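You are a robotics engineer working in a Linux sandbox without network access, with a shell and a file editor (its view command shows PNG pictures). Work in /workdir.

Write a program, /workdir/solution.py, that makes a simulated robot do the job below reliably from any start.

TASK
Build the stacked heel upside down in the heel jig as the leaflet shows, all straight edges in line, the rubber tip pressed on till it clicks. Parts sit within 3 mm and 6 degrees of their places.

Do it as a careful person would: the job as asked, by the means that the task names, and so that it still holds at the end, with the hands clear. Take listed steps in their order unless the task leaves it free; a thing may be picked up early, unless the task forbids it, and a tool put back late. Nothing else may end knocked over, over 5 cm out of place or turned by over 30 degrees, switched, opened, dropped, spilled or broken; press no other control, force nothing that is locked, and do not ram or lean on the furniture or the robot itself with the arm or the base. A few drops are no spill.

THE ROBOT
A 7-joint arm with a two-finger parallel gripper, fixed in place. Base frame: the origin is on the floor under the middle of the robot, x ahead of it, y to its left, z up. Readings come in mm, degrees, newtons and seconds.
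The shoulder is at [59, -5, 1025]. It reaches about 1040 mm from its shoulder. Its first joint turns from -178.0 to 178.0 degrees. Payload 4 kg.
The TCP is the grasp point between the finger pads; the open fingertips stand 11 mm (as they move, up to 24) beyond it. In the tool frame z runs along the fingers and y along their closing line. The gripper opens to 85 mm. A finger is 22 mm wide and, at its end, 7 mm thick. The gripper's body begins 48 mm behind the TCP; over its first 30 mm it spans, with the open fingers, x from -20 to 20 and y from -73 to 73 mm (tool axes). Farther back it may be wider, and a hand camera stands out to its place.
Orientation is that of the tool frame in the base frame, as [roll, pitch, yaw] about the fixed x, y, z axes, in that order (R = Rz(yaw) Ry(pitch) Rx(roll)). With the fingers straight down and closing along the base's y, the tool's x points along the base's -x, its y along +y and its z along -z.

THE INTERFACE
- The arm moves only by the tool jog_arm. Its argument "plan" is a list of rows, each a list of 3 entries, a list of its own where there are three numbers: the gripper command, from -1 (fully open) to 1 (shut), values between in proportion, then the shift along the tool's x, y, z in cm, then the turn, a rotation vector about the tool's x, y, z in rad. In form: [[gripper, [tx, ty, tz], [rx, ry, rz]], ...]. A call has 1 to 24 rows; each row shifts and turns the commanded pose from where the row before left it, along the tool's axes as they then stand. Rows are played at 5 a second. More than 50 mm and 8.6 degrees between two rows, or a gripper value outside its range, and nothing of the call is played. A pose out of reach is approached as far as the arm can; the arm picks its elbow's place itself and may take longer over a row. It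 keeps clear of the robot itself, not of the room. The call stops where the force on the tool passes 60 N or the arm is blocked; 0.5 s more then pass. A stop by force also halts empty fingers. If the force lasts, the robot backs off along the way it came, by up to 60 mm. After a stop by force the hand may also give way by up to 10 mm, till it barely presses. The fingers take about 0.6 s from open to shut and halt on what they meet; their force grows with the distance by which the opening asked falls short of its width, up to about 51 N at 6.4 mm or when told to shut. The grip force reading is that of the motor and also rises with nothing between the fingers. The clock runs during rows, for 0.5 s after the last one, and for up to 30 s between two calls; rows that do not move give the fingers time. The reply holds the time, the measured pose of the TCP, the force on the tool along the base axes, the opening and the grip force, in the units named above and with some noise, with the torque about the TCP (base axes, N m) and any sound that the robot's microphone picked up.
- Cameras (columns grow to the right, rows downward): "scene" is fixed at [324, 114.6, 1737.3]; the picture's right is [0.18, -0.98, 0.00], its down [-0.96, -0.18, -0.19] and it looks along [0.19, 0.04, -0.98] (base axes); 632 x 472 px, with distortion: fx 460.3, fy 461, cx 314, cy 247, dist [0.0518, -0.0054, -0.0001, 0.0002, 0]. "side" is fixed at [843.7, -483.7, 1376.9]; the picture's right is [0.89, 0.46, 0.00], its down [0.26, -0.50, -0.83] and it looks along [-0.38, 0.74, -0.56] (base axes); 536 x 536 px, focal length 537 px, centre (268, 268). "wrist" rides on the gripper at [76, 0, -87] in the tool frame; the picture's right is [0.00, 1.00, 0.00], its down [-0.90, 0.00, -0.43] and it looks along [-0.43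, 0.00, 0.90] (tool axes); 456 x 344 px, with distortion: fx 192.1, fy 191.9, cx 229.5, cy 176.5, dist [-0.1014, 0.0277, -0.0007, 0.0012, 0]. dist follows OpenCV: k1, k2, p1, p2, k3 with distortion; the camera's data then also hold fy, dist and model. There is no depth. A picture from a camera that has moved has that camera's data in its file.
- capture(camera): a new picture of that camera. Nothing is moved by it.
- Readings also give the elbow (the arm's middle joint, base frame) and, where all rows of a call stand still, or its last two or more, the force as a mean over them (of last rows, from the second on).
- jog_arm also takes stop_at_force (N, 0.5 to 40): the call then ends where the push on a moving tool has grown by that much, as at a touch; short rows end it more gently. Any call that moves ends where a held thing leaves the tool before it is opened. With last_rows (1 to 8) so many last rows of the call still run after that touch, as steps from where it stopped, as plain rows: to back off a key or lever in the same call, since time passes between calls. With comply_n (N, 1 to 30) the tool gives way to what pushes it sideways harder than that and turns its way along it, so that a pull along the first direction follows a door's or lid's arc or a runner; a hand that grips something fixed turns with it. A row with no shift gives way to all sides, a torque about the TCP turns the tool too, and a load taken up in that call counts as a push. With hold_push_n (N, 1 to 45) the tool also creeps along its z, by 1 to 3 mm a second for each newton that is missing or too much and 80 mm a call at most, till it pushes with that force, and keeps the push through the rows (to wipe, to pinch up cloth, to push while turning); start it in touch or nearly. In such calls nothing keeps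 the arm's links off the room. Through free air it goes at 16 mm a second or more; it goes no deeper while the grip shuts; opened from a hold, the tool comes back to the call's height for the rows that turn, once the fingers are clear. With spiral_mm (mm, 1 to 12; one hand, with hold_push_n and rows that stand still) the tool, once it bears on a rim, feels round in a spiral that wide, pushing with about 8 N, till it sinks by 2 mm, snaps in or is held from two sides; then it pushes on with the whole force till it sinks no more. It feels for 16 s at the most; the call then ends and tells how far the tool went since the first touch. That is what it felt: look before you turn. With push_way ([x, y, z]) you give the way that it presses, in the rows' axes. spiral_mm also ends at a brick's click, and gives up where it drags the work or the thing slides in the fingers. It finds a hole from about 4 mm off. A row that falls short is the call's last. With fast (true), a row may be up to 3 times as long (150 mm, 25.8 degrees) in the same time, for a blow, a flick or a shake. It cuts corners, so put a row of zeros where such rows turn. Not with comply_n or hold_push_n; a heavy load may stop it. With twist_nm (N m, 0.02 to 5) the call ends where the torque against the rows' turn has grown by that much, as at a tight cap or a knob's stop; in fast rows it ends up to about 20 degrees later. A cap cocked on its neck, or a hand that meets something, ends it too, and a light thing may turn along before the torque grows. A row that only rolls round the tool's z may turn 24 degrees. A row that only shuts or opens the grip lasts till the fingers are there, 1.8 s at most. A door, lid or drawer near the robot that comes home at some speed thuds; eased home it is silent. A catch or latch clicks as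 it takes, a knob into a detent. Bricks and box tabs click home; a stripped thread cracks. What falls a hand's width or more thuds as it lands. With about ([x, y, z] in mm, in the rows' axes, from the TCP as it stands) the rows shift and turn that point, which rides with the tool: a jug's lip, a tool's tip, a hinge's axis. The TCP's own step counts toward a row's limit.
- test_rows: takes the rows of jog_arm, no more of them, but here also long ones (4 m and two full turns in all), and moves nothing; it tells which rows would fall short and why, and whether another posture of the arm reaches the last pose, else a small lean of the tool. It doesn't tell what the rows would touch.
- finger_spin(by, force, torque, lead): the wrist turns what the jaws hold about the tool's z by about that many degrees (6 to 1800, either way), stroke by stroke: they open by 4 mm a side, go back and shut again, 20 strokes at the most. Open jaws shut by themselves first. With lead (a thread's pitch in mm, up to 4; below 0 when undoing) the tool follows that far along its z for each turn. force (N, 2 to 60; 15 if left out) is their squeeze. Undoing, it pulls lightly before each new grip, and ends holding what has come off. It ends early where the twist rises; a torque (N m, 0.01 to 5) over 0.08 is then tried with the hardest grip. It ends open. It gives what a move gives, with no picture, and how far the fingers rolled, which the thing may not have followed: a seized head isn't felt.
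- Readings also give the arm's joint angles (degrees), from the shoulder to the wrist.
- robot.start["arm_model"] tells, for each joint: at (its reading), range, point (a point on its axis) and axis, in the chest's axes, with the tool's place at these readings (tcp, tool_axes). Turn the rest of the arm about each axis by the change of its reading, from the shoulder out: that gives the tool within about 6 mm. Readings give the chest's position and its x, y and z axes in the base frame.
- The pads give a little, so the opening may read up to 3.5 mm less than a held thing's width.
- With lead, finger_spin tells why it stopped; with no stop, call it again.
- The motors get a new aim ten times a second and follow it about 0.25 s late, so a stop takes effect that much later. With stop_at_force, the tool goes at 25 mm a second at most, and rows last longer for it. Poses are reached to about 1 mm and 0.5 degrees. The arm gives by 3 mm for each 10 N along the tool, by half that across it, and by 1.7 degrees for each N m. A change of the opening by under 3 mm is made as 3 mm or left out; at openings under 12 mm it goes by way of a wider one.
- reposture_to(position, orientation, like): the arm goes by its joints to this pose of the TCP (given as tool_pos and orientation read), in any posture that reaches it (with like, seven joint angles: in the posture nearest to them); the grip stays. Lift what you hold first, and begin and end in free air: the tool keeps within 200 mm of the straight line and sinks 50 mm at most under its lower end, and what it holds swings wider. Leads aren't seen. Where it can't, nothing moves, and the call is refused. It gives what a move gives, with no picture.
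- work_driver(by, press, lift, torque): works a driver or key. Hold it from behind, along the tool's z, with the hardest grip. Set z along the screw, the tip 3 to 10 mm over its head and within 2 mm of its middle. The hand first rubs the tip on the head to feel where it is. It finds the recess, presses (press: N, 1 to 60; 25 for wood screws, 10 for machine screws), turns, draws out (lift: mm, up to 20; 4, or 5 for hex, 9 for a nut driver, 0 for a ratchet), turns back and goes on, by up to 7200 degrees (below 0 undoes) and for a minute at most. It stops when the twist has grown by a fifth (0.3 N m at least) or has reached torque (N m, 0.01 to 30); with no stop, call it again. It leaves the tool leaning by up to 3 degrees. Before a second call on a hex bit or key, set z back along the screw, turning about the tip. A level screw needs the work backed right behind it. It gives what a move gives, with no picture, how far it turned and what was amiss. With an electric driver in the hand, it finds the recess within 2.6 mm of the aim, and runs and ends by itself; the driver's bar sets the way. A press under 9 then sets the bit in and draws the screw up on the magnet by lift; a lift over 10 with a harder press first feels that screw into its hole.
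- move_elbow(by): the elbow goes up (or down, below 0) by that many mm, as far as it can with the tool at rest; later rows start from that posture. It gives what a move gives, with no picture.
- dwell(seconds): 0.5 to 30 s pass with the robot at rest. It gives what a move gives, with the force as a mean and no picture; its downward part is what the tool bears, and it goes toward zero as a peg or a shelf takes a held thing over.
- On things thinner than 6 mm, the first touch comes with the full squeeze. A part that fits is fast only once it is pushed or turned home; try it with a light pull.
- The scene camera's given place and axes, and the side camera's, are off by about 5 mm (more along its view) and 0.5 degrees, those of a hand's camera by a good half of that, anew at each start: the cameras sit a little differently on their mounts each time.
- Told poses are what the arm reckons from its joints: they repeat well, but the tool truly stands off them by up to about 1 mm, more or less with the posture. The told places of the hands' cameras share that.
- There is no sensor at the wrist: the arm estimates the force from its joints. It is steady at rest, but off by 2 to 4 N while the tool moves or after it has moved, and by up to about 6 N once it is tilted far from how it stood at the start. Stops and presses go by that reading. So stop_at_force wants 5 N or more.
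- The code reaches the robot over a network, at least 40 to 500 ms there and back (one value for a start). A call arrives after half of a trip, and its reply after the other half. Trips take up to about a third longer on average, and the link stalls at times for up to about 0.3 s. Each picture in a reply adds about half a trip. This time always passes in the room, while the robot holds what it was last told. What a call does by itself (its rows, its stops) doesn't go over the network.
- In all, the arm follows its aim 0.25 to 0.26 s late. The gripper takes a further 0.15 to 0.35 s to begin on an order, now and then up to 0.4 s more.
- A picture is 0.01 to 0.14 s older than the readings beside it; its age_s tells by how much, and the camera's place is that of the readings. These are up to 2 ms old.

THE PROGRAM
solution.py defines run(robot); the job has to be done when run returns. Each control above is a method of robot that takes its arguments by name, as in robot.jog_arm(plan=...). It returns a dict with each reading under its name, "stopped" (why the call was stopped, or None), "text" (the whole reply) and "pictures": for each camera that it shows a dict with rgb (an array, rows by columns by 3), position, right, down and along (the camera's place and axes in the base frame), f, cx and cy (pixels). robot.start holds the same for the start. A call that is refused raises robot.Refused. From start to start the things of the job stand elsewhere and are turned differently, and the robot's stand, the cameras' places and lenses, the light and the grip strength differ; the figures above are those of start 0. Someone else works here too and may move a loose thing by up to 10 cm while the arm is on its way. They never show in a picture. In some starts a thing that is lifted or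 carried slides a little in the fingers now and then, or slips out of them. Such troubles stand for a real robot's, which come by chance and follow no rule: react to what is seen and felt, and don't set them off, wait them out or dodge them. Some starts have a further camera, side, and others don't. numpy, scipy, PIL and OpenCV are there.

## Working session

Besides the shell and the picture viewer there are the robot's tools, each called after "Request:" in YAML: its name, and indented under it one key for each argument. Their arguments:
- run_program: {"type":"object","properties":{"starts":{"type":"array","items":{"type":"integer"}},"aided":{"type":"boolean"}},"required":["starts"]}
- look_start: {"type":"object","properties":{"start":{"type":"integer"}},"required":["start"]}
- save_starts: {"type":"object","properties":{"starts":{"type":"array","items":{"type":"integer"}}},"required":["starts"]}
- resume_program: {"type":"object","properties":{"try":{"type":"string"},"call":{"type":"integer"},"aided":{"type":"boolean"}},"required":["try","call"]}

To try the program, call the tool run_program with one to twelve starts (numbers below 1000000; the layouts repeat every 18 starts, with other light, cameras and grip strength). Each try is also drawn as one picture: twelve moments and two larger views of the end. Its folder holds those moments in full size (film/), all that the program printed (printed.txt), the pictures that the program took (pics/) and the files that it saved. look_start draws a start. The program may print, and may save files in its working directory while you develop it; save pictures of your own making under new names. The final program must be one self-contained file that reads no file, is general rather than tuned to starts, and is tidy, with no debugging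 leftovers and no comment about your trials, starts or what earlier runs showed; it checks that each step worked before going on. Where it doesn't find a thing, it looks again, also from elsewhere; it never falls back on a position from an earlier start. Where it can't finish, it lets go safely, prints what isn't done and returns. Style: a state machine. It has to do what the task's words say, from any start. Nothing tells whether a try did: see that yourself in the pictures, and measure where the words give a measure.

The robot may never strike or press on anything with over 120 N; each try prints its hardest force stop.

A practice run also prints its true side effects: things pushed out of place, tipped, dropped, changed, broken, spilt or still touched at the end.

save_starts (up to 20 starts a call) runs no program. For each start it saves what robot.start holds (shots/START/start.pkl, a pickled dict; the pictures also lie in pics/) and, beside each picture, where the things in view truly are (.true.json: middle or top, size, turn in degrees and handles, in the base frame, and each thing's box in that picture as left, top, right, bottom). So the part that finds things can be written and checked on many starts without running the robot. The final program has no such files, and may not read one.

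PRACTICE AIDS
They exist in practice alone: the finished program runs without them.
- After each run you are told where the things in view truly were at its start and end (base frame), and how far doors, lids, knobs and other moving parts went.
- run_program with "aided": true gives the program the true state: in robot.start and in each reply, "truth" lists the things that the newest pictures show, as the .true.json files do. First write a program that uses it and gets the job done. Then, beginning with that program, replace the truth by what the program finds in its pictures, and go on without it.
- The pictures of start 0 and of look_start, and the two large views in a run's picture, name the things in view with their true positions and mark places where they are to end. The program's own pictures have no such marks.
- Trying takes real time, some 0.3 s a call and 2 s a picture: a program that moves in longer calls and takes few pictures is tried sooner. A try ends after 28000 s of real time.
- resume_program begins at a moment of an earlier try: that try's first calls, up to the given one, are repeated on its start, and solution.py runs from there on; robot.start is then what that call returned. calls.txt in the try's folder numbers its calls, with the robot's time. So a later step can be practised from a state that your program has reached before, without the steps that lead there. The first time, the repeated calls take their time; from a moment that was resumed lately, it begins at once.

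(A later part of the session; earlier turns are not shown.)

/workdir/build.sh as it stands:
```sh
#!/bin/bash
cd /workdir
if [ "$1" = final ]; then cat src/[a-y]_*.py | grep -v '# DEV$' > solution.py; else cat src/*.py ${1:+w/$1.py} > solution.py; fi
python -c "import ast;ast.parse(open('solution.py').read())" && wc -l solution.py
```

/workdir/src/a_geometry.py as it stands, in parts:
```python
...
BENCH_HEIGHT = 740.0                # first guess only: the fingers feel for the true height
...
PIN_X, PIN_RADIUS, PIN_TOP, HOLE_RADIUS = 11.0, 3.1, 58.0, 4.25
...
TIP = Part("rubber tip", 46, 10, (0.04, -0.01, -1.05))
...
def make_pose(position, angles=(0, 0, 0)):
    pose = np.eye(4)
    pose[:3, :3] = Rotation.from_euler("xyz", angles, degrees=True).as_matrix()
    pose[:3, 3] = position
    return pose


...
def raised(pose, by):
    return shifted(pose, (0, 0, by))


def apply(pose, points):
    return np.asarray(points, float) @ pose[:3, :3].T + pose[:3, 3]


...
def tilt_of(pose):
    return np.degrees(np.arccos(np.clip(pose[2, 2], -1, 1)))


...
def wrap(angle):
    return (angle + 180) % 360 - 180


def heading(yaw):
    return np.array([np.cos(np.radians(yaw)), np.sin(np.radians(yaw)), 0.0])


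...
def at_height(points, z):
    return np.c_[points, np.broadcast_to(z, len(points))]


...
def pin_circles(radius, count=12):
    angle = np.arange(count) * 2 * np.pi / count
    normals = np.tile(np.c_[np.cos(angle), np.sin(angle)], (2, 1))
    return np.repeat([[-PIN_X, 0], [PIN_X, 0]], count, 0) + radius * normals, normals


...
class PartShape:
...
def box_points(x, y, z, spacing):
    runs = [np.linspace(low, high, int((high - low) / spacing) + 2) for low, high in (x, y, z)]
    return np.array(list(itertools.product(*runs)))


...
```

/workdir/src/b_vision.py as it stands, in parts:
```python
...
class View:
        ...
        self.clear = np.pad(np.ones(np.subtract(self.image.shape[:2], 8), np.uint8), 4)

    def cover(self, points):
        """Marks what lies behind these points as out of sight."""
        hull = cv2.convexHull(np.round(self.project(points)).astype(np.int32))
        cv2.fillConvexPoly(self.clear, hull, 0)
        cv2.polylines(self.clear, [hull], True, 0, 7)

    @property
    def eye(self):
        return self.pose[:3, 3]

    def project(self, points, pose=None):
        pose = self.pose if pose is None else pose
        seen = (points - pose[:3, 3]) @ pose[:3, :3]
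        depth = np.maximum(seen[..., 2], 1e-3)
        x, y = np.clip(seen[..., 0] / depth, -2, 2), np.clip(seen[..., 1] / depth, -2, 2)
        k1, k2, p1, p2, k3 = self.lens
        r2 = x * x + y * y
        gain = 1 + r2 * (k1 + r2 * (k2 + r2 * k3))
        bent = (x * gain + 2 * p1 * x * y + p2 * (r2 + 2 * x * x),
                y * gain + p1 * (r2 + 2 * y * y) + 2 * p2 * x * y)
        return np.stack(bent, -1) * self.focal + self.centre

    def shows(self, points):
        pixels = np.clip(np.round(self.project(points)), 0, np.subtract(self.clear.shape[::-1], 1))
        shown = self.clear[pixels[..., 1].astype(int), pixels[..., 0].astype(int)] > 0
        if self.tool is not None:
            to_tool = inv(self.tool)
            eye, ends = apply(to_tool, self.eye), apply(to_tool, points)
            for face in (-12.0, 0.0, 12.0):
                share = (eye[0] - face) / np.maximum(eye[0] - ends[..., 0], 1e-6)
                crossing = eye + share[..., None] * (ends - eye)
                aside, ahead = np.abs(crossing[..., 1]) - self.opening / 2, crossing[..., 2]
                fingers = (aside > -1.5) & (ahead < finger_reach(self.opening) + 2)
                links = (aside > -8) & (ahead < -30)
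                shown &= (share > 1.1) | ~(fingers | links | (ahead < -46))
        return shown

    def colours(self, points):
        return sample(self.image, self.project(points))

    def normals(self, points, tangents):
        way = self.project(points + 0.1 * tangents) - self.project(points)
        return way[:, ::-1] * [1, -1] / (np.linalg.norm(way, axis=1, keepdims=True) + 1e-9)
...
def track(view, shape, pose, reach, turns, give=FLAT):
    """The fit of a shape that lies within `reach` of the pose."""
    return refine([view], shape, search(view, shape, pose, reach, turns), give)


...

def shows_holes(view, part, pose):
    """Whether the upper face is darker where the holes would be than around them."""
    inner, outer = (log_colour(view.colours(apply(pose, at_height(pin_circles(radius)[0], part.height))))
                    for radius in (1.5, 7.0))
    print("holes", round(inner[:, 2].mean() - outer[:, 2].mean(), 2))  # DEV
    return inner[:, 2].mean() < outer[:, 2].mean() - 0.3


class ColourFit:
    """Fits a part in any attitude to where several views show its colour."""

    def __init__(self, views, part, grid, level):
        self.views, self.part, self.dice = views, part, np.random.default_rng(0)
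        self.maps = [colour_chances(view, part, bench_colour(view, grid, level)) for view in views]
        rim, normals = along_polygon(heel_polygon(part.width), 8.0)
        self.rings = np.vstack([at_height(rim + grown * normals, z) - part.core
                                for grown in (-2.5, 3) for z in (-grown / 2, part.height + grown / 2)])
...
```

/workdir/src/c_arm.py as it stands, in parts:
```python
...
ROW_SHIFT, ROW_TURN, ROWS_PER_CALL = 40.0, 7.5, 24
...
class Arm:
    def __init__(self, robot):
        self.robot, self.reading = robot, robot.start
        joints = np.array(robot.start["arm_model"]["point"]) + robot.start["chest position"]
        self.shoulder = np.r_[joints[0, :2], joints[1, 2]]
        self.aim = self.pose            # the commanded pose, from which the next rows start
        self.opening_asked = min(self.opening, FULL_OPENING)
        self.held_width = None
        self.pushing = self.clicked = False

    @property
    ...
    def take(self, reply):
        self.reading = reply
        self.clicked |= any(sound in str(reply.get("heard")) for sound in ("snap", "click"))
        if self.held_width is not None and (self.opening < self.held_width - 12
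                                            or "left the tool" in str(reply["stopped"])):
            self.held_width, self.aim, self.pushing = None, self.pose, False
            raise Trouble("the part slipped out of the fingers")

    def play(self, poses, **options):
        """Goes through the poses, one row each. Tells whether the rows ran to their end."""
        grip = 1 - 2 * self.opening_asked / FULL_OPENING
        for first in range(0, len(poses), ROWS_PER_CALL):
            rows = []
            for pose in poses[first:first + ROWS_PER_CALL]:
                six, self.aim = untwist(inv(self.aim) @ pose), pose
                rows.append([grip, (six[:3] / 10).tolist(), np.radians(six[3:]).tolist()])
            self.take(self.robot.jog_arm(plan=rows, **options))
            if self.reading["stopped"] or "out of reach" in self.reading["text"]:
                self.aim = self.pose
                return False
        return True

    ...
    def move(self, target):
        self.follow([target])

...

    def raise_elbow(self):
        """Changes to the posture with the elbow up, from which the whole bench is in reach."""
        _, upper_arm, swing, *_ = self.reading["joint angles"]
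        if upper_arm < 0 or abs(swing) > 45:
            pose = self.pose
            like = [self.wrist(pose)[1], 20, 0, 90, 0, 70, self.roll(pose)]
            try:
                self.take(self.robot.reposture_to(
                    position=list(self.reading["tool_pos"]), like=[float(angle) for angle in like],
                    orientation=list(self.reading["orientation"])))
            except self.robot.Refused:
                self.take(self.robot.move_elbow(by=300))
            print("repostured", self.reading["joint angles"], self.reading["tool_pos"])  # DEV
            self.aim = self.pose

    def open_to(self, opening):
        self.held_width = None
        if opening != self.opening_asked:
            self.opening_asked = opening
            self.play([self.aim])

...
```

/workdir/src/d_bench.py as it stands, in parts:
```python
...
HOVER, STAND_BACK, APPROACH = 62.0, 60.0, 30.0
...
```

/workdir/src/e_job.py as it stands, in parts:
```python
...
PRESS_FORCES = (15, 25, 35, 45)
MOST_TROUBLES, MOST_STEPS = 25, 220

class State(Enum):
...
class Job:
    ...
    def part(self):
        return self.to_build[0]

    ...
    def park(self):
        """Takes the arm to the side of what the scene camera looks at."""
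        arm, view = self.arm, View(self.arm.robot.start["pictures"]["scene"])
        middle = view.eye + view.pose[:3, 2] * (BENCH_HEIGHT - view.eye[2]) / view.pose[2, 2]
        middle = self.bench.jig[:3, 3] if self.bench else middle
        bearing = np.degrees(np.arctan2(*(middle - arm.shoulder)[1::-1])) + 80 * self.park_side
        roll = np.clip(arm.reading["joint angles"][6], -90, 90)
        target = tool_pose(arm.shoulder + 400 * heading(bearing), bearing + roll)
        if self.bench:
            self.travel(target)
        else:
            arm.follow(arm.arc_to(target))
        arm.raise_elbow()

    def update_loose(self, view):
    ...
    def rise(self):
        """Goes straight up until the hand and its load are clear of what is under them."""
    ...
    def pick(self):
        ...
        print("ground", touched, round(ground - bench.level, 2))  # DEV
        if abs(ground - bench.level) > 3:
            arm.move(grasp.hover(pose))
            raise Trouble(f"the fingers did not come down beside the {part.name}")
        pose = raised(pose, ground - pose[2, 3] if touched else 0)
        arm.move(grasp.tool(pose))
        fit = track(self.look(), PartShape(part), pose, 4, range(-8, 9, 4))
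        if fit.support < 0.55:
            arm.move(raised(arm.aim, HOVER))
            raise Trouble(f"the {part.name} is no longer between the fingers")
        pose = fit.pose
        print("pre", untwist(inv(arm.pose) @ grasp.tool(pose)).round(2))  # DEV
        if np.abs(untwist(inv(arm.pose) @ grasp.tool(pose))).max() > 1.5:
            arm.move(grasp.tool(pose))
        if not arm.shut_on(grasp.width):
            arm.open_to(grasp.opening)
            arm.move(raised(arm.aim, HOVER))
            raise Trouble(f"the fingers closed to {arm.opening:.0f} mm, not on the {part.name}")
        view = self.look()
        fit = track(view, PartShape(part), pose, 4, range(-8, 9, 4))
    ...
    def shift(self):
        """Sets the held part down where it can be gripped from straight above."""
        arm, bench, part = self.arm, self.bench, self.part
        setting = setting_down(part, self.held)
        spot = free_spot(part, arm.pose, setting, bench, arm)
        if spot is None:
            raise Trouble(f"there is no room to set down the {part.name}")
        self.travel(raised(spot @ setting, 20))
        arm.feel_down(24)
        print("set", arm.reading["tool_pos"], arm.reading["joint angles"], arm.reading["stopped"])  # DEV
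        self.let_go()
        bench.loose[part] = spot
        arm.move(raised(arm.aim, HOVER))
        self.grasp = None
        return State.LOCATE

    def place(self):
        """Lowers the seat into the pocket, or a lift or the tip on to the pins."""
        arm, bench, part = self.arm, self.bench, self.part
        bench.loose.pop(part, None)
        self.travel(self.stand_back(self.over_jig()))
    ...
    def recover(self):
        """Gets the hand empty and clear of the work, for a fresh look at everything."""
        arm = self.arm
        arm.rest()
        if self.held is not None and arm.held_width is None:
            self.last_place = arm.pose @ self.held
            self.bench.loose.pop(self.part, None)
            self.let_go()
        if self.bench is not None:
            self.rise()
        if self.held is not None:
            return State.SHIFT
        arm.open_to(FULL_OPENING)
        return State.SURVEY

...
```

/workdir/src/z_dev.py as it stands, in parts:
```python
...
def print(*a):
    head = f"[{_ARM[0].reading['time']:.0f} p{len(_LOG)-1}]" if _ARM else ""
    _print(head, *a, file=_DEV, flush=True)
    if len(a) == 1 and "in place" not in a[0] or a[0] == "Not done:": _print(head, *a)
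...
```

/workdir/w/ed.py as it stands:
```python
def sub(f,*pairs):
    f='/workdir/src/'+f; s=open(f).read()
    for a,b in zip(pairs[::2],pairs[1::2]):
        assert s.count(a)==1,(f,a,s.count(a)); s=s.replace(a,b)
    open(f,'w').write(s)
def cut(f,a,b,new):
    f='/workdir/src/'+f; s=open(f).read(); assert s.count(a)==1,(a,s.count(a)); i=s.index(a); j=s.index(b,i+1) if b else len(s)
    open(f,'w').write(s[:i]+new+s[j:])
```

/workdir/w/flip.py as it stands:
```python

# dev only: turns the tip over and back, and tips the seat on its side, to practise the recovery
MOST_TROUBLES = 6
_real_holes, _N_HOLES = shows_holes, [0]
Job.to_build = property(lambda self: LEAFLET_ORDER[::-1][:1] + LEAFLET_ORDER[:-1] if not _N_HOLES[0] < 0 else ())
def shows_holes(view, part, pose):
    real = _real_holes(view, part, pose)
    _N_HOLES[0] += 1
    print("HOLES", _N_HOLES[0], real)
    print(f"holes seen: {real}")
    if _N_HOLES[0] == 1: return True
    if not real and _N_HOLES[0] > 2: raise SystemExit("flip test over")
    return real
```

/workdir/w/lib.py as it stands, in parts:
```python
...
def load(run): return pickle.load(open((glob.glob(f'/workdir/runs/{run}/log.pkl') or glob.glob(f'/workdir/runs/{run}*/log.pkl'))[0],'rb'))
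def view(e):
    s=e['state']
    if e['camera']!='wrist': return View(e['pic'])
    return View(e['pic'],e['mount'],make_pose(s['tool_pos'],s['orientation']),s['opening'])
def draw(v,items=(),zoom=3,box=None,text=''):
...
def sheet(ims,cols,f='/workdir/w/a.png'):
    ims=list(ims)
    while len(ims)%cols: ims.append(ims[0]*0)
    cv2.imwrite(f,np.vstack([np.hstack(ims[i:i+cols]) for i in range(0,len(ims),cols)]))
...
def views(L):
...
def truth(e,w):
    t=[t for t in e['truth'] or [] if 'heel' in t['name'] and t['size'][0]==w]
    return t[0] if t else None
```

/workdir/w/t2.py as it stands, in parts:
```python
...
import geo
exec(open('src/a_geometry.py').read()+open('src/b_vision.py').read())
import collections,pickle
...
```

Request:
run_program:
  starts: [0,2,5,10,13,17]
  aided: true

```text
start 0: the program crashed; ended at 130 s after 69 calls; force stops 0; side effects: none; picture: runs/019_start0/film.png
truly, at the start (base frame, mm): heel seat middle [362.0, 278.0, 769.0], turned -5.0 degrees; heel lift middle [770.0, 224.0, 744.0], turned 130.0 degrees; heel lift middle [448.0, 183.0, 744.0], turned 66.0 degrees; heel lift middle [539.0, 138.0, 744.0], turned 128.0 degrees; heel lift middle [581.0, 49.0, 744.0], turned 113.0 degrees; heel lift middle [665.0, 123.0, 744.0], turned -148.0 degrees; rubber heel tip middle [741.0, 82.0, 745.0], turned 45.0 degrees
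truly, at the end (base frame, mm): heel seat middle [362.0, 278.0, 769.0], turned -5.0 degrees; heel lift middle [770.0, 224.0, 744.0], turned 130.0 degrees; heel lift middle [448.0, 183.0, 744.0], turned 66.0 degrees; heel lift middle [539.0, 138.0, 744.0], turned 128.0 degrees; heel lift middle [581.0, 49.0, 744.0], turned 113.0 degrees; heel lift middle [665.0, 123.0, 744.0], turned -148.0 degrees; rubber heel tip middle [654.0, 8.0, 745.0], turned 60.0 degrees; leaflet middle [777.0, 432.0, 873.0], turned -43.0 degrees
[58 p8] holes seen: False
[58 p8] The rubber tip lies with its holes up and is turned over.
[93 p9] holes seen: True
[93 p9] The rubber tip lies with its holes up and is turned over.
[130 p10] holes seen: False
flip test over

start 2: the program ran to its end; ended at 117 s after 67 calls; force stops 0; side effects: none; picture: runs/019_start2/film.png
truly, at the start (base frame, mm): heel seat middle [387.0, 451.0, 769.0], turned -159.0 degrees; heel lift middle [462.0, 238.0, 744.0], turned -140.0 degrees; heel lift middle [469.0, 530.0, 744.0], turned -12.0 degrees; heel lift middle [644.0, 189.0, 744.0], turned 174.0 degrees; heel lift middle [386.0, 318.0, 744.0], turned 161.0 degrees; heel lift middle [560.0, 126.0, 744.0], turned 127.0 degrees; rubber heel tip middle [711.0, 66.0, 745.0], turned -115.0 degrees; letter t type middle [240.0, 552.0, 752.0], turned -35.0 degrees; letter s type middle [283.0, 594.0, 752.0], turned -40.0 degrees; letter r type middle [325.0, 636.0, 752.0], turned 131.0 degrees; letter a type middle [198.0, 594.0, 752.0], turned 135.0 degrees; letter u type middle [240.0, 636.0, 752.0], turned -130.0 degrees
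truly, at the end (base frame, mm): heel seat middle [387.0, 451.0, 769.0], turned -159.0 degrees; heel lift middle [462.0, 238.0, 744.0], turned -140.0 degrees; heel lift middle [469.0, 530.0, 744.0], turned -12.0 degrees; heel lift middle [644.0, 189.0, 744.0], turned 174.0 degrees; heel lift middle [386.0, 318.0, 744.0], turned 161.0 degrees; heel lift middle [560.0, 126.0, 744.0], turned 127.0 degrees; rubber heel tip middle [643.0, 74.0, 745.0], turned 97.0 degrees
[62 p8] holes seen: False
[62 p8] The rubber tip lies with its holes up and is turned over.
[97 p9] holes seen: True
[97 p9] The rubber tip lies with its holes up and is turned over.
[104 p9] RETRIEVE: the arm did not get where it was sent.
[107 p9] SURVEY: the arm did not get where it was sent.
[109 p9] SURVEY: the arm did not get where it was sent.
[111 p9] SURVEY: the arm did not get where it was sent.
[113 p9] SURVEY: the arm did not get where it was sent.
[115 p9] SURVEY: the arm did not get where it was sent.
[117 p9] While clearing away: the arm did not get where it was sent.
[117 p9] Not done: rubber tip, heel seat, brown lift, cream lift, red lift, tan lift, blue lift

start 5: the program crashed; ended at 134 s after 71 calls; force stops 0; side effects: none; picture: runs/019_start5/film.png
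truly, at the start (base frame, mm): heel seat middle [490.0, 355.0, 769.0], turned -52.0 degrees; heel lift middle [706.0, 6.0, 744.0], turned 141.0 degrees; heel lift middle [355.0, 145.0, 744.0], turned 73.0 degrees; heel lift middle [578.0, 220.0, 744.0], turned -179.0 degrees; heel lift middle [295.0, 385.0, 744.0], turned -135.0 degrees; heel lift middle [401.0, 404.0, 744.0], turned 138.0 degrees; rubber heel tip middle [515.0, 69.0, 745.0], turned -102.0 degrees; letter t type middle [170.0, 410.0, 752.0], turned -35.0 degrees; letter s type middle [212.0, 453.0, 752.0], turned -40.0 degrees; letter a type middle [127.0, 453.0, 752.0], turned 135.0 degrees; letter u type middle [170.0, 495.0, 752.0], turned -130.0 degrees; letter r type middle [255.0, 495.0, 752.0], turned 131.0 degrees; letter e type middle [212.0, 537.0, 752.0], turned 45.0 degrees; thumb nut middle [269.0, 566.0, 747.0], turned -135.0 degrees; type chase middle [44.0, 624.0, 760.0], turned -45.0 degrees; locking bar middle [133.0, 713.0, 744.0], turned -45.0 degrees
truly, at the end (base frame, mm): heel seat middle [490.0, 355.0, 769.0], turned -52.0 degrees; heel lift middle [706.0, 6.0, 744.0], turned 141.0 degrees; heel lift middle [355.0, 145.0, 744.0], turned 73.0 degrees; heel lift middle [578.0, 220.0, 744.0], turned -179.0 degrees; heel lift middle [295.0, 385.0, 744.0], turned -135.0 degrees; heel lift middle [401.0, 404.0, 744.0], turned 138.0 degrees; rubber heel tip middle [485.0, 80.0, 745.0], turned 59.0 degrees; leaflet middle [646.0, 438.0, 873.0], turned -49.0 degrees
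[64 p8] holes seen: False
[64 p8] The rubber tip lies with its holes up and is turned over.
[95 p9] holes seen: True
[95 p9] The rubber tip lies with its holes up and is turned over.
[134 p10] holes seen: False
flip test over

start 10: the program ran to its end; ended at 111 s after 66 calls; force stops 0; side effects: none; picture: runs/019_start10/film.png
truly, at the start (base frame, mm): heel seat middle [346.0, 353.0, 769.0], turned 142.0 degrees; heel lift middle [544.0, 501.0, 744.0], turned -102.0 degrees; heel lift middle [592.0, 428.0, 744.0], turned -37.0 degrees; heel lift middle [675.0, 374.0, 744.0], turned 27.0 degrees; heel lift middle [245.0, 477.0, 744.0], turned 47.0 degrees; heel lift middle [559.0, 201.0, 744.0], turned -133.0 degrees; rubber heel tip middle [778.0, 178.0, 745.0], turned 172.0 degrees
truly, at the end (base frame, mm): heel seat middle [346.0, 353.0, 769.0], turned 142.0 degrees; heel lift middle [544.0, 501.0, 744.0], turned -102.0 degrees; heel lift middle [592.0, 428.0, 744.0], turned -37.0 degrees; heel lift middle [675.0, 374.0, 744.0], turned 27.0 degrees; heel lift middle [245.0, 477.0, 744.0], turned 47.0 degrees; heel lift middle [559.0, 201.0, 744.0], turned -133.0 degrees; rubber heel tip middle [641.0, 131.0, 745.0], turned -78.0 degrees
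[57 p8] holes seen: False
[57 p8] The rubber tip lies with its holes up and is turned over.
[90 p9] holes seen: True
[90 p9] The rubber tip lies with its holes up and is turned over.
[98 p9] RETRIEVE: the arm did not get where it was sent.
[102 p9] SURVEY: the arm did not get where it was sent.
[104 p9] SURVEY: the arm did not get where it was sent.
[105 p9] SURVEY: the arm did not get where it was sent.
[107 p9] SURVEY: the arm did not get where it was sent.
[109 p9] SURVEY: the arm did not get where it was sent.
[111 p9] While clearing away: the arm did not get where it was sent.
[111 p9] Not done: rubber tip, heel seat, brown lift, cream lift, red lift, tan lift, blue lift

start 13: the program crashed; ended at 141 s after 71 calls; force stops 0; side effects: none; picture: runs/019_start13/film.png
truly, at the start (base frame, mm): heel seat middle [768.0, 280.0, 769.0], turned -139.0 degrees; heel lift middle [634.0, 62.0, 744.0], turned -156.0 degrees; heel lift middle [431.0, 310.0, 744.0], turned -88.0 degrees; heel lift middle [911.0, 154.0, 744.0], turned 103.0 degrees; heel lift middle [571.0, 445.0, 744.0], turned -4.0 degrees; heel lift middle [583.0, 154.0, 744.0], turned -64.0 degrees; rubber heel tip middle [513.0, 234.0, 745.0], turned 140.0 degrees; letter t type middle [346.0, 445.0, 752.0], turned -35.0 degrees; letter s type middle [389.0, 488.0, 752.0], turned -40.0 degrees; letter a type middle [304.0, 488.0, 752.0], turned 135.0 degrees; letter u type middle [346.0, 530.0, 752.0], turned -130.0 degrees; letter r type middle [431.0, 530.0, 752.0], turned 131.0 degrees; letter e type middle [389.0, 573.0, 752.0], turned 45.0 degrees; thumb nut middle [445.0, 601.0, 747.0], turned -135.0 degrees
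truly, at the end (base frame, mm): heel seat middle [768.0, 280.0, 769.0], turned -139.0 degrees; heel lift middle [634.0, 62.0, 744.0], turned -156.0 degrees; heel lift middle [431.0, 310.0, 744.0], turned -88.0 degrees; heel lift middle [911.0, 154.0, 744.0], turned 103.0 degrees; heel lift middle [571.0, 445.0, 744.0], turned -4.0 degrees; heel lift middle [583.0, 154.0, 744.0], turned -64.0 degrees; rubber heel tip middle [525.0, 318.0, 745.0], turned 164.0 degrees; letter s type middle [389.0, 488.0, 752.0], turned -40.0 degrees; letter t type middle [346.0, 445.0, 752.0], turned -35.0 degrees; letter r type middle [431.0, 530.0, 752.0], turned 131.0 degrees; letter u type middle [346.0, 530.0, 752.0], turned -130.0 degrees; letter a type middle [304.0, 488.0, 752.0], turned 135.0 degrees; letter e type middle [389.0, 573.0, 752.0], turned 45.0 degrees; thumb nut middle [445.0, 601.0, 747.0], turned -135.0 degrees; leaflet middle [839.0, 455.0, 873.0], turned -42.0 degrees
[64 p8] holes seen: False
[64 p8] The rubber tip lies with its holes up and is turned over.
[103 p9] holes seen: True
[103 p9] The rubber tip lies with its holes up and is turned over.
[141 p10] holes seen: False
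flip test over

start 17: the program crashed; ended at 158 s after 73 calls; force stops 0; side effects: none; picture: runs/019_start17/film.png
truly, at the start (base frame, mm): heel seat middle [431.0, 329.0, 769.0], turned -39.0 degrees; heel lift middle [750.0, 31.0, 744.0], turned -106.0 degrees; heel lift middle [310.0, 434.0, 744.0], turned 7.0 degrees; heel lift middle [759.0, 257.0, 744.0], turned -72.0 degrees; heel lift middle [494.0, 261.0, 744.0], turned -180.0 degrees; heel lift middle [647.0, 315.0, 744.0], turned -172.0 degrees; rubber heel tip middle [594.0, 156.0, 745.0], turned -169.0 degrees
truly, at the end (base frame, mm): heel seat middle [431.0, 329.0, 769.0], turned -39.0 degrees; heel lift middle [750.0, 31.0, 744.0], turned -106.0 degrees; heel lift middle [310.0, 434.0, 744.0], turned 7.0 degrees; heel lift middle [759.0, 257.0, 744.0], turned -72.0 degrees; heel lift middle [494.0, 261.0, 744.0], turned -180.0 degrees; heel lift middle [647.0, 315.0, 744.0], turned -172.0 degrees; rubber heel tip middle [546.0, 145.0, 745.0], turned 144.0 degrees; leaflet middle [651.0, 562.0, 873.0], turned -52.0 degrees
[72 p8] holes seen: False
[72 p8] The rubber tip lies with its holes up and is turned over.
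[112 p9] holes seen: False
[118 p10] holes seen: True
[118 p10] The rubber tip lies with its holes up and is turned over.
[158 p11] holes seen: False
flip test over
```

```bash
cd /workdir && for s in 2 10; do grep -v "jig\|mount" runs/019_start$s/dev.txt | cut -c1-330 | sed 's/Grasp(part=Part(.*), turn/turn/' | head -18; done; grep "holes\|set " runs/019_start17/dev.txt | cut -c1-200;  grep -h "set " runs/019_start{0,5,13}/dev.txt | cut -c1-200
```

```text
[62 p8] holes 0.02
[62 p8] HOLES 1 False
[62 p8] holes seen: False
[62 p8] The rubber tip lies with its holes up and is turned over.
[62 p8] rescue turn=270, lean=-48, play=15, clear=0.8, ahead=0) (np.float64(132.0), np.float64(62.0)) 134
[74 p8] short 0.7
[88 p8] set [644.0, 72.6, 773.9] [-33.9, 91.5, -53.0, 127.7, 6.7, -83.9, 63.1] None
[97 p9] holes -0.49
[97 p9] HOLES 2 True
[97 p9] holes seen: True
[97 p9] The rubber tip lies with its holes up and is turned over.
[97 p9] rescue turn=180, lean=-48, play=15, clear=0.8, ahead=0) (np.float64(131.99999999999997), np.float64(62.0)) 67
[101 p9]    ! {'out of reach, approached as far as the arm can': 'row 8 (row 8: joint 6, 7 at its end (1 is at the shoulder); short by 5.0 mm and 7.0 degree'} [574.9, 107.6, 803.0] 63.3 [-5.7, 86.0, -91.8, 61.3, -94.5, -117.3, 175.5]
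[104 p9] RETRIEVE: the arm did not get where it was sent.
[106 p9]    ! {'out of reach, approached as far as the arm can': 'row 1 (row 1: joint 6, 7 at its end (1 is at the shoulder); short by 10.0 mm and 0.0 degre'} [575.2, 80.9, 813.0] 85.0 [-9.8, 84.8, -92.2, 65.3, -95.1, -116.6, 175.2]
[107 p9] SURVEY: the arm did not get where it was sent.
[108 p9]    ! {'out of reach, approached as far as the arm can': 'row 1 (row 1: joint 6, 7 at its end (1 is at the shoulder); short by 11.0 mm and 0.0 degre'} [573.8, 53.7, 823.0] 85.0 [-13.8, 84.5, -94.4, 68.4, -94.4, -117.5, 175.4]
[109 p9] SURVEY: the arm did not get where it was sent.
[57 p8] holes -0.0
[57 p8] HOLES 1 False
[57 p8] holes seen: False
[57 p8] The rubber tip lies with its holes up and is turned over.
[57 p8] rescue turn=90, lean=-48, play=15, clear=0.8, ahead=0) (np.float64(132.0), np.float64(62.0)) -93
[67 p8] short 2.2
[81 p8] set [639.9, 130.6, 774.5] [37.1, 73.5, 30.7, 128.8, -2.5, -85.2, -32.2] None
[90 p9] holes -0.55
[90 p9] HOLES 2 True
[90 p9] holes seen: True
[90 p9] The rubber tip lies with its holes up and is turned over.
[90 p9] rescue turn=180, lean=-48, play=15, clear=0.8, ahead=0) (np.float64(132.0), np.float64(62.0)) -69
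[93 p9]    ! {'out of reach, approached as far as the arm can': 'row 20 (row 20: joint 6, 7 at its end (1 is at the shoulder); short by 15.0 mm and 7.0 deg'} [545.7, 42.4, 791.5] 61.6 [19.7, 79.5, 74.0, 62.0, 109.3, -117.4, -175.2]
[98 p9] RETRIEVE: the arm did not get where it was sent.
[101 p9]    ! {'out of reach, approached as far as the arm can': 'row 1 (row 1: joint 6, 7 at its end (1 is at the shoulder); short by 12.0 mm and 4.0 degre'} [544.9, 32.8, 808.9] 85.3 [19.8, 77.3, 75.2, 65.2, 109.9, -116.9, -175.5]
[102 p9] SURVEY: the arm did not get where it was sent.
[103 p9]    ! {'out of reach, approached as far as the arm can': 'row 1 (row 1: joint 6, 7 at its end (1 is at the shoulder); short by 12.0 mm and 4.0 degre'} [543.9, 23.8, 816.6] 85.3 [20.0, 76.9, 78.1, 68.3, 108.3, -117.3, -175.2]
[104 p9] SURVEY: the arm did not get where it was sent.
[72 p8] holes -0.03
[72 p8] holes seen: False
[72 p8] The rubber tip lies with its holes up and is turned over.
[96 p8] set [568.6, 159.4, 772.8] [94.0, 95.3, 66.4, 117.9, 10.9, -3.8, -116.1] None
[112 p9] holes -0.25
[112 p9] holes seen: False
[118 p10] holes -0.4
[118 p10] holes seen: True
[118 p10] The rubber tip lies with its holes up and is turned over.
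[143 p10] set [546.6, 146.1, 772.9] [6.1, 71.5, 29.9, 121.5, 64.9, -99.5, -3.4] None
[158 p11] holes -0.05
[158 p11] holes seen: False
[84 p8] set [660.3, 7.8, 772.8] [69.2, 93.5, 67.7, 107.1, 10.7, 0.2, -111.0] None
[117 p9] set [660.3, 10.3, 774.2] [69.0, 92.6, 67.1, 106.2, 16.8, 2.1, -116.6] None
[84 p8] set [501.2, 66.0, 774.3] [94.7, 94.3, 61.2, 129.7, -9.1, -6.1, -101.3] None
[120 p9] set [485.0, 80.3, 774.3] [100.0, 96.4, 62.0, 130.9, 17.7, -5.3, -129.9] None
[93 p8] set [524.6, 322.5, 774.5] [-35.8, 97.1, -66.4, 109.9, -8.6, -1.6, 113.7] None
[129 p9] set [524.9, 321.2, 775.0] [-35.6, 96.3, -66.1, 109.7, -7.3, -1.2, 111.5] None
```

```bash
cd /workdir && cat > w/t12.py <<'EOF'
exec(open('w/lib.py').read())
ims=[]
for f in sorted(glob.glob('runs/01[5-9]*/log.pkl')):
    L=pickle.load(open(f,'rb')); V=views(L); out=[]
    for i,e in enumerate(L):
        t=truth(e,46)
        if e['tag'] in('locate',) and t and (e['built']==6 or '019' in f) and t['centre'][2]<747:
            v=V(i); flip=t['tilt']>90; yaw=t['yaw']+180*flip
            pose=make_pose([*t['centre'][:2],e['level']],(0,0,yaw))@make_pose(-TIP.middle)
            fit=track(v,PartShape(TIP),pose,5,range(-8,9,4))
            g=lambda r:v.colours(apply(fit.pose,at_height(pin_circles(r)[0],10))).mean()
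            out.append(f"{'F' if flip else 'u'} {g(1.5):.0f}/{g(7):.0f} s{fit.support:.2f}")
            if flip and len(ims)<12 or '016_start6' in f:
                c=v.project(apply(fit.pose,TIP.core)).astype(int); c=np.clip(c,45,[410,298]); ims.append(np.clip(draw(v,[],3,(c[0]-40,c[1]-40,c[0]+40,c[1]+40),f[7:16]+f' {i}')*2.5,0,255).astype(np.uint8))
    if out: print(f[5:16],out)
sheet(ims,6)
EOF
python w/t12.py
```

```text
015_start0/ ['u 30/31 s0.96']
015_start1/ ['u 42/44 s0.96']
015_start14 ['u 43/44 s0.96']
016_start2/ ['u 55/53 s0.95']
016_start3/ ['u 42/43 s0.92', 'u 35/39 s0.94', 'u 36/39 s0.95']
016_start4/ ['u 42/43 s0.94', 'u 32/32 s0.96', 'u 37/34 s0.96']
016_start6/ ['u 18/21 s0.96']
016_start7/ ['u 31/30 s0.96']
016_start8/ ['u 50/48 s0.96']
016_start9/ ['u 41/40 s0.96']
018_start11 ['u 51/50 s0.96', 'u 33/33 s0.96']
018_start12 ['u 45/47 s0.96', 'F 6/28 s0.96', 'F 16/31 s0.96', 'F 17/34 s0.96', 'F 16/32 s0.95']
018_start5/ ['u 39/37 s0.96', 'u 46/42 s0.96']
019_start0/ ['u 27/28 s0.96', 'F 37/54 s0.96', 'u 41/40 s0.96']
019_start10 ['u 32/32 s0.96', 'F 19/34 s0.96']
019_start13 ['u 41/40 s0.95', 'F 17/27 s0.96', 'u 25/27 s0.96']
019_start17 ['u 39/40 s0.96', 'F 37/49 s0.96', 'F 25/40 s0.96', 'u 17/19 s0.95']
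019_start2/ ['u 61/60 s0.96', 'F 39/65 s0.96']
019_start5/ ['u 44/44 s0.96', 'F 29/43 s0.94', 'u 35/35 s0.96']
```

View /workdir/w/a.png

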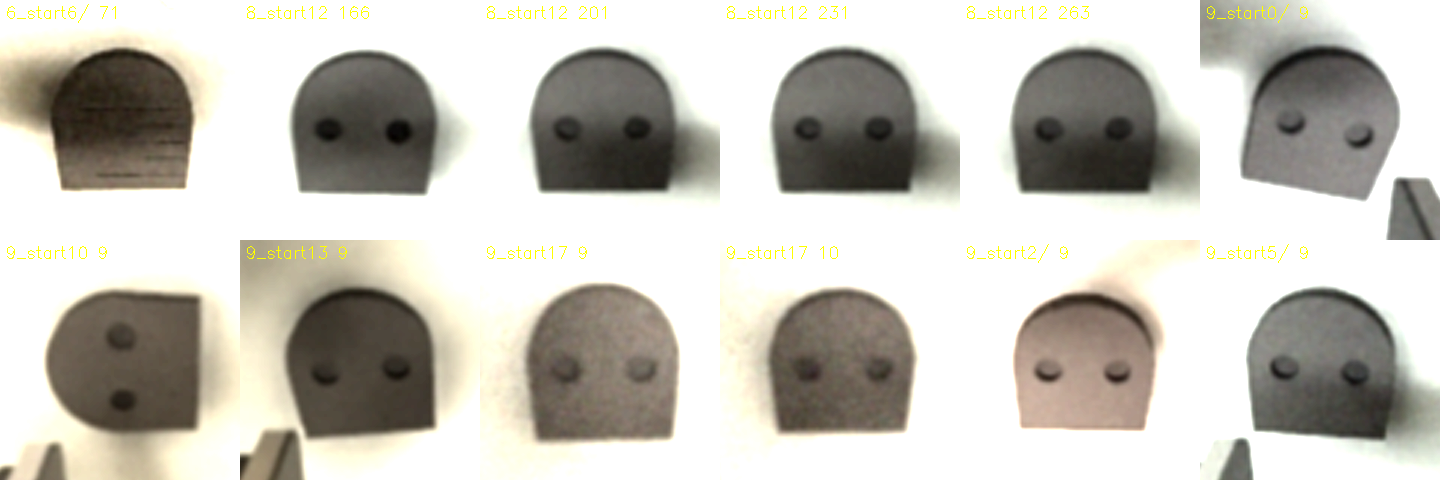

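```bash
cd /workdir && cat > w/x.py <<'EOF'
exec(open('w/ed.py').read())
cut('b_vision.py', "def shows_holes(", "class ColourFit:", '''def shows_holes(view, part, pose):
    """Whether the upper face is darker where the holes would be than right and left of them."""
    spots = box_points((-1.5, 1.5), (-2.5, 2.5), (part.height, part.height), 1.0)
    inner, outer = (np.mean([view.colours(apply(pose, spots + [x, 0, 0])) for x in places])
                    for places in ((-PIN_X, PIN_X), (-PIN_X - 7, 7 - PIN_X, PIN_X - 7, PIN_X + 7)))
    print("holes", round(inner / outer, 2), round(outer))  # DEV
    return inner < 0.89 * outer - 0.5


''')
cut('c_arm.py', "    def raise_elbow(self):", "    def open_to(", '''    @property
    def awkward(self):
        """Whether the elbow is down or the wrist is turned over: some places are then out of reach."""
        _, upper_arm, swing, _, forearm, bend, _ = self.reading["joint angles"]
        return upper_arm < 0 or abs(swing) > 45 or abs(forearm) > 90 or bend < 0

    def straighten(self, height):
        """Rises into free air and changes to the posture with the elbow up and the wrist plain."""
        for _ in range(12):
            if self.pose[2, 3] < height - 10:
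                self.play([raised(self.aim, min(ROW_SHIFT, height - self.pose[2, 3]))])
        x, y, z = self.pose[:3, 3] - self.shoulder
        bearing, radius = np.degrees(np.arctan2(y, x)), np.clip(np.hypot(x, y), 380, 520)
        for roll, lift in itertools.product((np.clip(self.roll(self.pose), -90, 90), 0), (0, 60)):
            place = self.shoulder + radius * heading(bearing) + [0, 0, z + lift]
            try:
                self.take(self.robot.reposture_to(
                    position=place.tolist(), orientation=[180, 0, float(wrap(bearing + roll))],
                    like=[float(bearing), 20, 0, 90, 0, 70, float(roll)]))
                break
            except self.robot.Refused:
                print("refused", roll, lift, self.reading["joint angles"])  # DEV
                continue
        else:
            self.take(self.robot.move_elbow(by=300))
        print("repostured", self.reading["joint angles"], self.reading["tool_pos"])  # DEV
        self.aim, self.cramped = self.pose, False

''')
sub('c_arm.py', "        self.pushing = self.clicked = False\n", "        self.pushing = self.clicked = self.cramped = False\n",
 '''            if self.reading["stopped"] or "out of reach" in self.reading["text"]:
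''', '''            self.cramped = "out of reach" in self.reading["text"]
            if self.reading["stopped"] or self.cramped:
''')
sub('e_job.py', "        arm.raise_elbow()\n", "        if arm.awkward:\n            arm.straighten(target[2, 3])\n",
 "        if self.bench is not None:\n            self.rise()\n        if self.held", "        if arm.cramped:\n            arm.straighten(BENCH_HEIGHT + FREE_AIR)\n        if self.bench is not None:\n            self.rise()\n        if self.held",
 "        arm.move(raised(arm.aim, HOVER))\n        self.grasp = None\n        return State.LOCATE\n",
 "        self.grasp = None\n        if tilt_of(setting) < 130:\n            arm.move(raised(arm.aim, 2 * HOVER))\n            return State.SURVEY\n        arm.move(raised(arm.aim, HOVER))\n        return State.LOCATE\n",
 "MOST_TROUBLES, MOST_STEPS", "FREE_AIR = 240.0                # over the bench\nMOST_TROUBLES, MOST_STEPS")
EOF
python w/x.py; sed -i "s|out.append(f\"{'F' if flip else 'u'}.*|import io,contextlib; b=io.StringIO()\n            with contextlib.redirect_stdout(b): r=shows_holes(v,TIP,fit.pose)\n            out.append(('F' if flip else 'u')+b.getvalue()[5:10]+('' if r==flip else 'WRONG'))|" w/t12.py; python w/t12.py | cut -c13- | tr '\n' ' '; sed -i 's/_N_HOLES\[0\] > 2/_N_HOLES[0] > 2/' w/flip.py; ./build.sh flip
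```

```text
['u 0.98'] ['u 0.98'] ['u 1.0 '] ['u 1.03'] ['u 0.99', 'u 1.01', 'u 1.0 '] ['u 0.98', 'u 1.01', 'u 1.01'] ['u 0.96'] ['u 1.01'] ['u 1.0 '] ['u 0.99'] ['u 0.99', 'u 1.02'] ['u 0.99', 'F 0.24', 'F 0.48', 'F 0.48', 'F 0.48'] ['u 1.02', 'u 1.03'] ['u 0.98', 'F 0.63', 'u 1.01'] ['u 1.0 ', 'F 0.56'] ['u 1.01', 'F 0.57', 'u 0.97'] ['u 0.98', 'F 0.75', 'F 0.64', 'u 0.96'] ['u 1.02', 'F 0.57'] ['u 1.02', 'F 0.58', 'u 0.99'] 1818 solution.py
```

Request:
run_program:
  starts: [2,10,4,8]
  aided: true

```text
start 2: the program crashed; ended at 190 s after 95 calls; force stops 0; side effects: none; picture: runs/020_start2/film.png
truly, at the start (base frame, mm): heel seat middle [387.0, 451.0, 769.0], turned -159.0 degrees; heel lift middle [462.0, 238.0, 744.0], turned -140.0 degrees; heel lift middle [469.0, 530.0, 744.0], turned -12.0 degrees; heel lift middle [644.0, 189.0, 744.0], turned 174.0 degrees; heel lift middle [386.0, 318.0, 744.0], turned 161.0 degrees; heel lift middle [560.0, 126.0, 744.0], turned 127.0 degrees; rubber heel tip middle [711.0, 66.0, 745.0], turned -115.0 degrees; letter t type middle [240.0, 552.0, 752.0], turned -35.0 degrees; letter s type middle [283.0, 594.0, 752.0], turned -40.0 degrees; letter r type middle [325.0, 636.0, 752.0], turned 131.0 degrees; letter a type middle [198.0, 594.0, 752.0], turned 135.0 degrees; letter u type middle [240.0, 636.0, 752.0], turned -130.0 degrees
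truly, at the end (base frame, mm): heel seat middle [387.0, 451.0, 769.0], turned -159.0 degrees; heel lift middle [462.0, 238.0, 744.0], turned -140.0 degrees; heel lift middle [469.0, 530.0, 744.0], turned -12.0 degrees; heel lift middle [644.0, 189.0, 744.0], turned 174.0 degrees; heel lift middle [386.0, 318.0, 744.0], turned 161.0 degrees; heel lift middle [560.0, 126.0, 744.0], turned 127.0 degrees; rubber heel tip middle [634.0, 95.0, 745.0], turned 138.0 degrees
[65 p8] holes seen: False
[65 p8] The rubber tip lies with its holes up and is turned over.
[126 p13] holes seen: True
[126 p13] The rubber tip lies with its holes up and is turned over.
[190 p18] holes seen: False
flip test over

start 10: the program crashed; ended at 509 s after 346 calls; force stops 0; side effects: none; picture: runs/020_start10/film.png
truly, at the start (base frame, mm): heel seat middle [346.0, 353.0, 769.0], turned 142.0 degrees; heel lift middle [544.0, 501.0, 744.0], turned -102.0 degrees; heel lift middle [592.0, 428.0, 744.0], turned -37.0 degrees; heel lift middle [675.0, 374.0, 744.0], turned 27.0 degrees; heel lift middle [245.0, 477.0, 744.0], turned 47.0 degrees; heel lift middle [559.0, 201.0, 744.0], turned -133.0 degrees; rubber heel tip middle [778.0, 178.0, 745.0], turned 172.0 degrees
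truly, at the end (base frame, mm): heel seat middle [346.0, 353.0, 769.0], turned 142.0 degrees; heel lift middle [544.0, 501.0, 744.0], turned -102.0 degrees; heel lift middle [592.0, 428.0, 744.0], turned -37.0 degrees; heel lift middle [675.0, 374.0, 744.0], turned 27.0 degrees; heel lift middle [245.0, 477.0, 744.0], turned 47.0 degrees; heel lift middle [559.0, 201.0, 744.0], turned -133.0 degrees; rubber heel tip middle [632.0, 105.0, 745.0], turned -122.0 degrees
[56 p8] holes seen: False
[56 p8] The rubber tip lies with its holes up and is turned over.
[120 p16] holes seen: True
[120 p16] The rubber tip lies with its holes up and is turned over.
[239 p38] SEARCH: the rubber tip is not in sight.
[299 p45] RETRIEVE: the fingers did not get hold of the rubber tip.
[402 p67] RETRIEVE: the fingers did not get hold of the rubber tip.
[458 p74] RETRIEVE: the fingers did not get hold of the rubber tip.
[509 p82] holes seen: False
flip test over

start 4: the program crashed; ended at 386 s after 216 calls; force stops 0; side effects: none; picture: runs/020_start4/film.png
truly, at the start (base frame, mm): heel seat middle [512.0, 155.0, 769.0], turned -42.0 degrees; heel lift middle [632.0, 365.0, 744.0], turned 47.0 degrees; heel lift middle [394.0, 350.0, 744.0], turned 29.0 degrees; heel lift middle [743.0, 21.0, 744.0], turned 164.0 degrees; heel lift middle [482.0, 251.0, 744.0], turned -106.0 degrees; heel lift middle [737.0, 251.0, 744.0], turned 137.0 degrees; rubber heel tip middle [835.0, 204.0, 745.0], turned 26.0 degrees
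truly, at the end (base frame, mm): heel seat middle [512.0, 155.0, 769.0], turned -42.0 degrees; heel lift middle [632.0, 365.0, 744.0], turned 47.0 degrees; heel lift middle [394.0, 350.0, 744.0], turned 29.0 degrees; heel lift middle [743.0, 21.0, 744.0], turned 164.0 degrees; heel lift middle [482.0, 251.0, 744.0], turned -106.0 degrees; heel lift middle [737.0, 251.0, 744.0], turned 137.0 degrees; rubber heel tip middle [622.0, 29.0, 745.0], turned 128.0 degrees
[62 p8] holes seen: False
[62 p8] The rubber tip lies with its holes up and is turned over.
[145 p13] holes seen: True
[145 p13] The rubber tip lies with its holes up and is turned over.
[237 p23] RETRIEVE: the fingers did not get hold of the rubber tip.
[385 p49] holes seen: False
flip test over

start 8: the program crashed; ended at 594 s after 388 calls; force stops 0; side effects: none; picture: runs/020_start8/film.png
truly, at the start (base frame, mm): heel seat middle [411.0, 305.0, 769.0], turned 8.0 degrees; heel lift middle [627.0, 343.0, 744.0], turned -149.0 degrees; heel lift middle [463.0, 496.0, 744.0], turned -134.0 degrees; heel lift middle [715.0, 215.0, 744.0], turned 118.0 degrees; heel lift middle [348.0, 239.0, 744.0], turned -41.0 degrees; heel lift middle [552.0, 91.0, 744.0], turned -126.0 degrees; rubber heel tip middle [676.0, 35.0, 745.0], turned -139.0 degrees
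truly, at the end (base frame, mm): heel seat middle [443.0, 217.0, 769.0], turned 7.0 degrees; heel lift middle [627.0, 343.0, 744.0], turned -149.0 degrees; heel lift middle [463.0, 496.0, 744.0], turned -134.0 degrees; heel lift middle [715.0, 215.0, 744.0], turned 118.0 degrees; heel lift middle [348.0, 239.0, 744.0], turned -41.0 degrees; heel lift middle [552.0, 91.0, 744.0], turned -126.0 degrees; rubber heel tip middle [624.0, 43.0, 745.0], turned -128.0 degrees; leaflet middle [749.0, 444.0, 873.0], turned -45.0 degrees
[62 p8] holes seen: False
[62 p8] The rubber tip lies with its holes up and is turned over.
[139 p15] RETRIEVE: the fingers did not get hold of the rubber tip.
[202 p25] RETRIEVE: the fingers did not get hold of the rubber tip.
[263 p35] RETRIEVE: the fingers did not get hold of the rubber tip.
[328 p45] RETRIEVE: the fingers did not get hold of the rubber tip.
[431 p71] holes seen: True
[431 p71] The rubber tip lies with its holes up and is turned over.
[555 p93] SEARCH: the rubber tip is not in sight.
[594 p98] holes seen: False
flip test over
```

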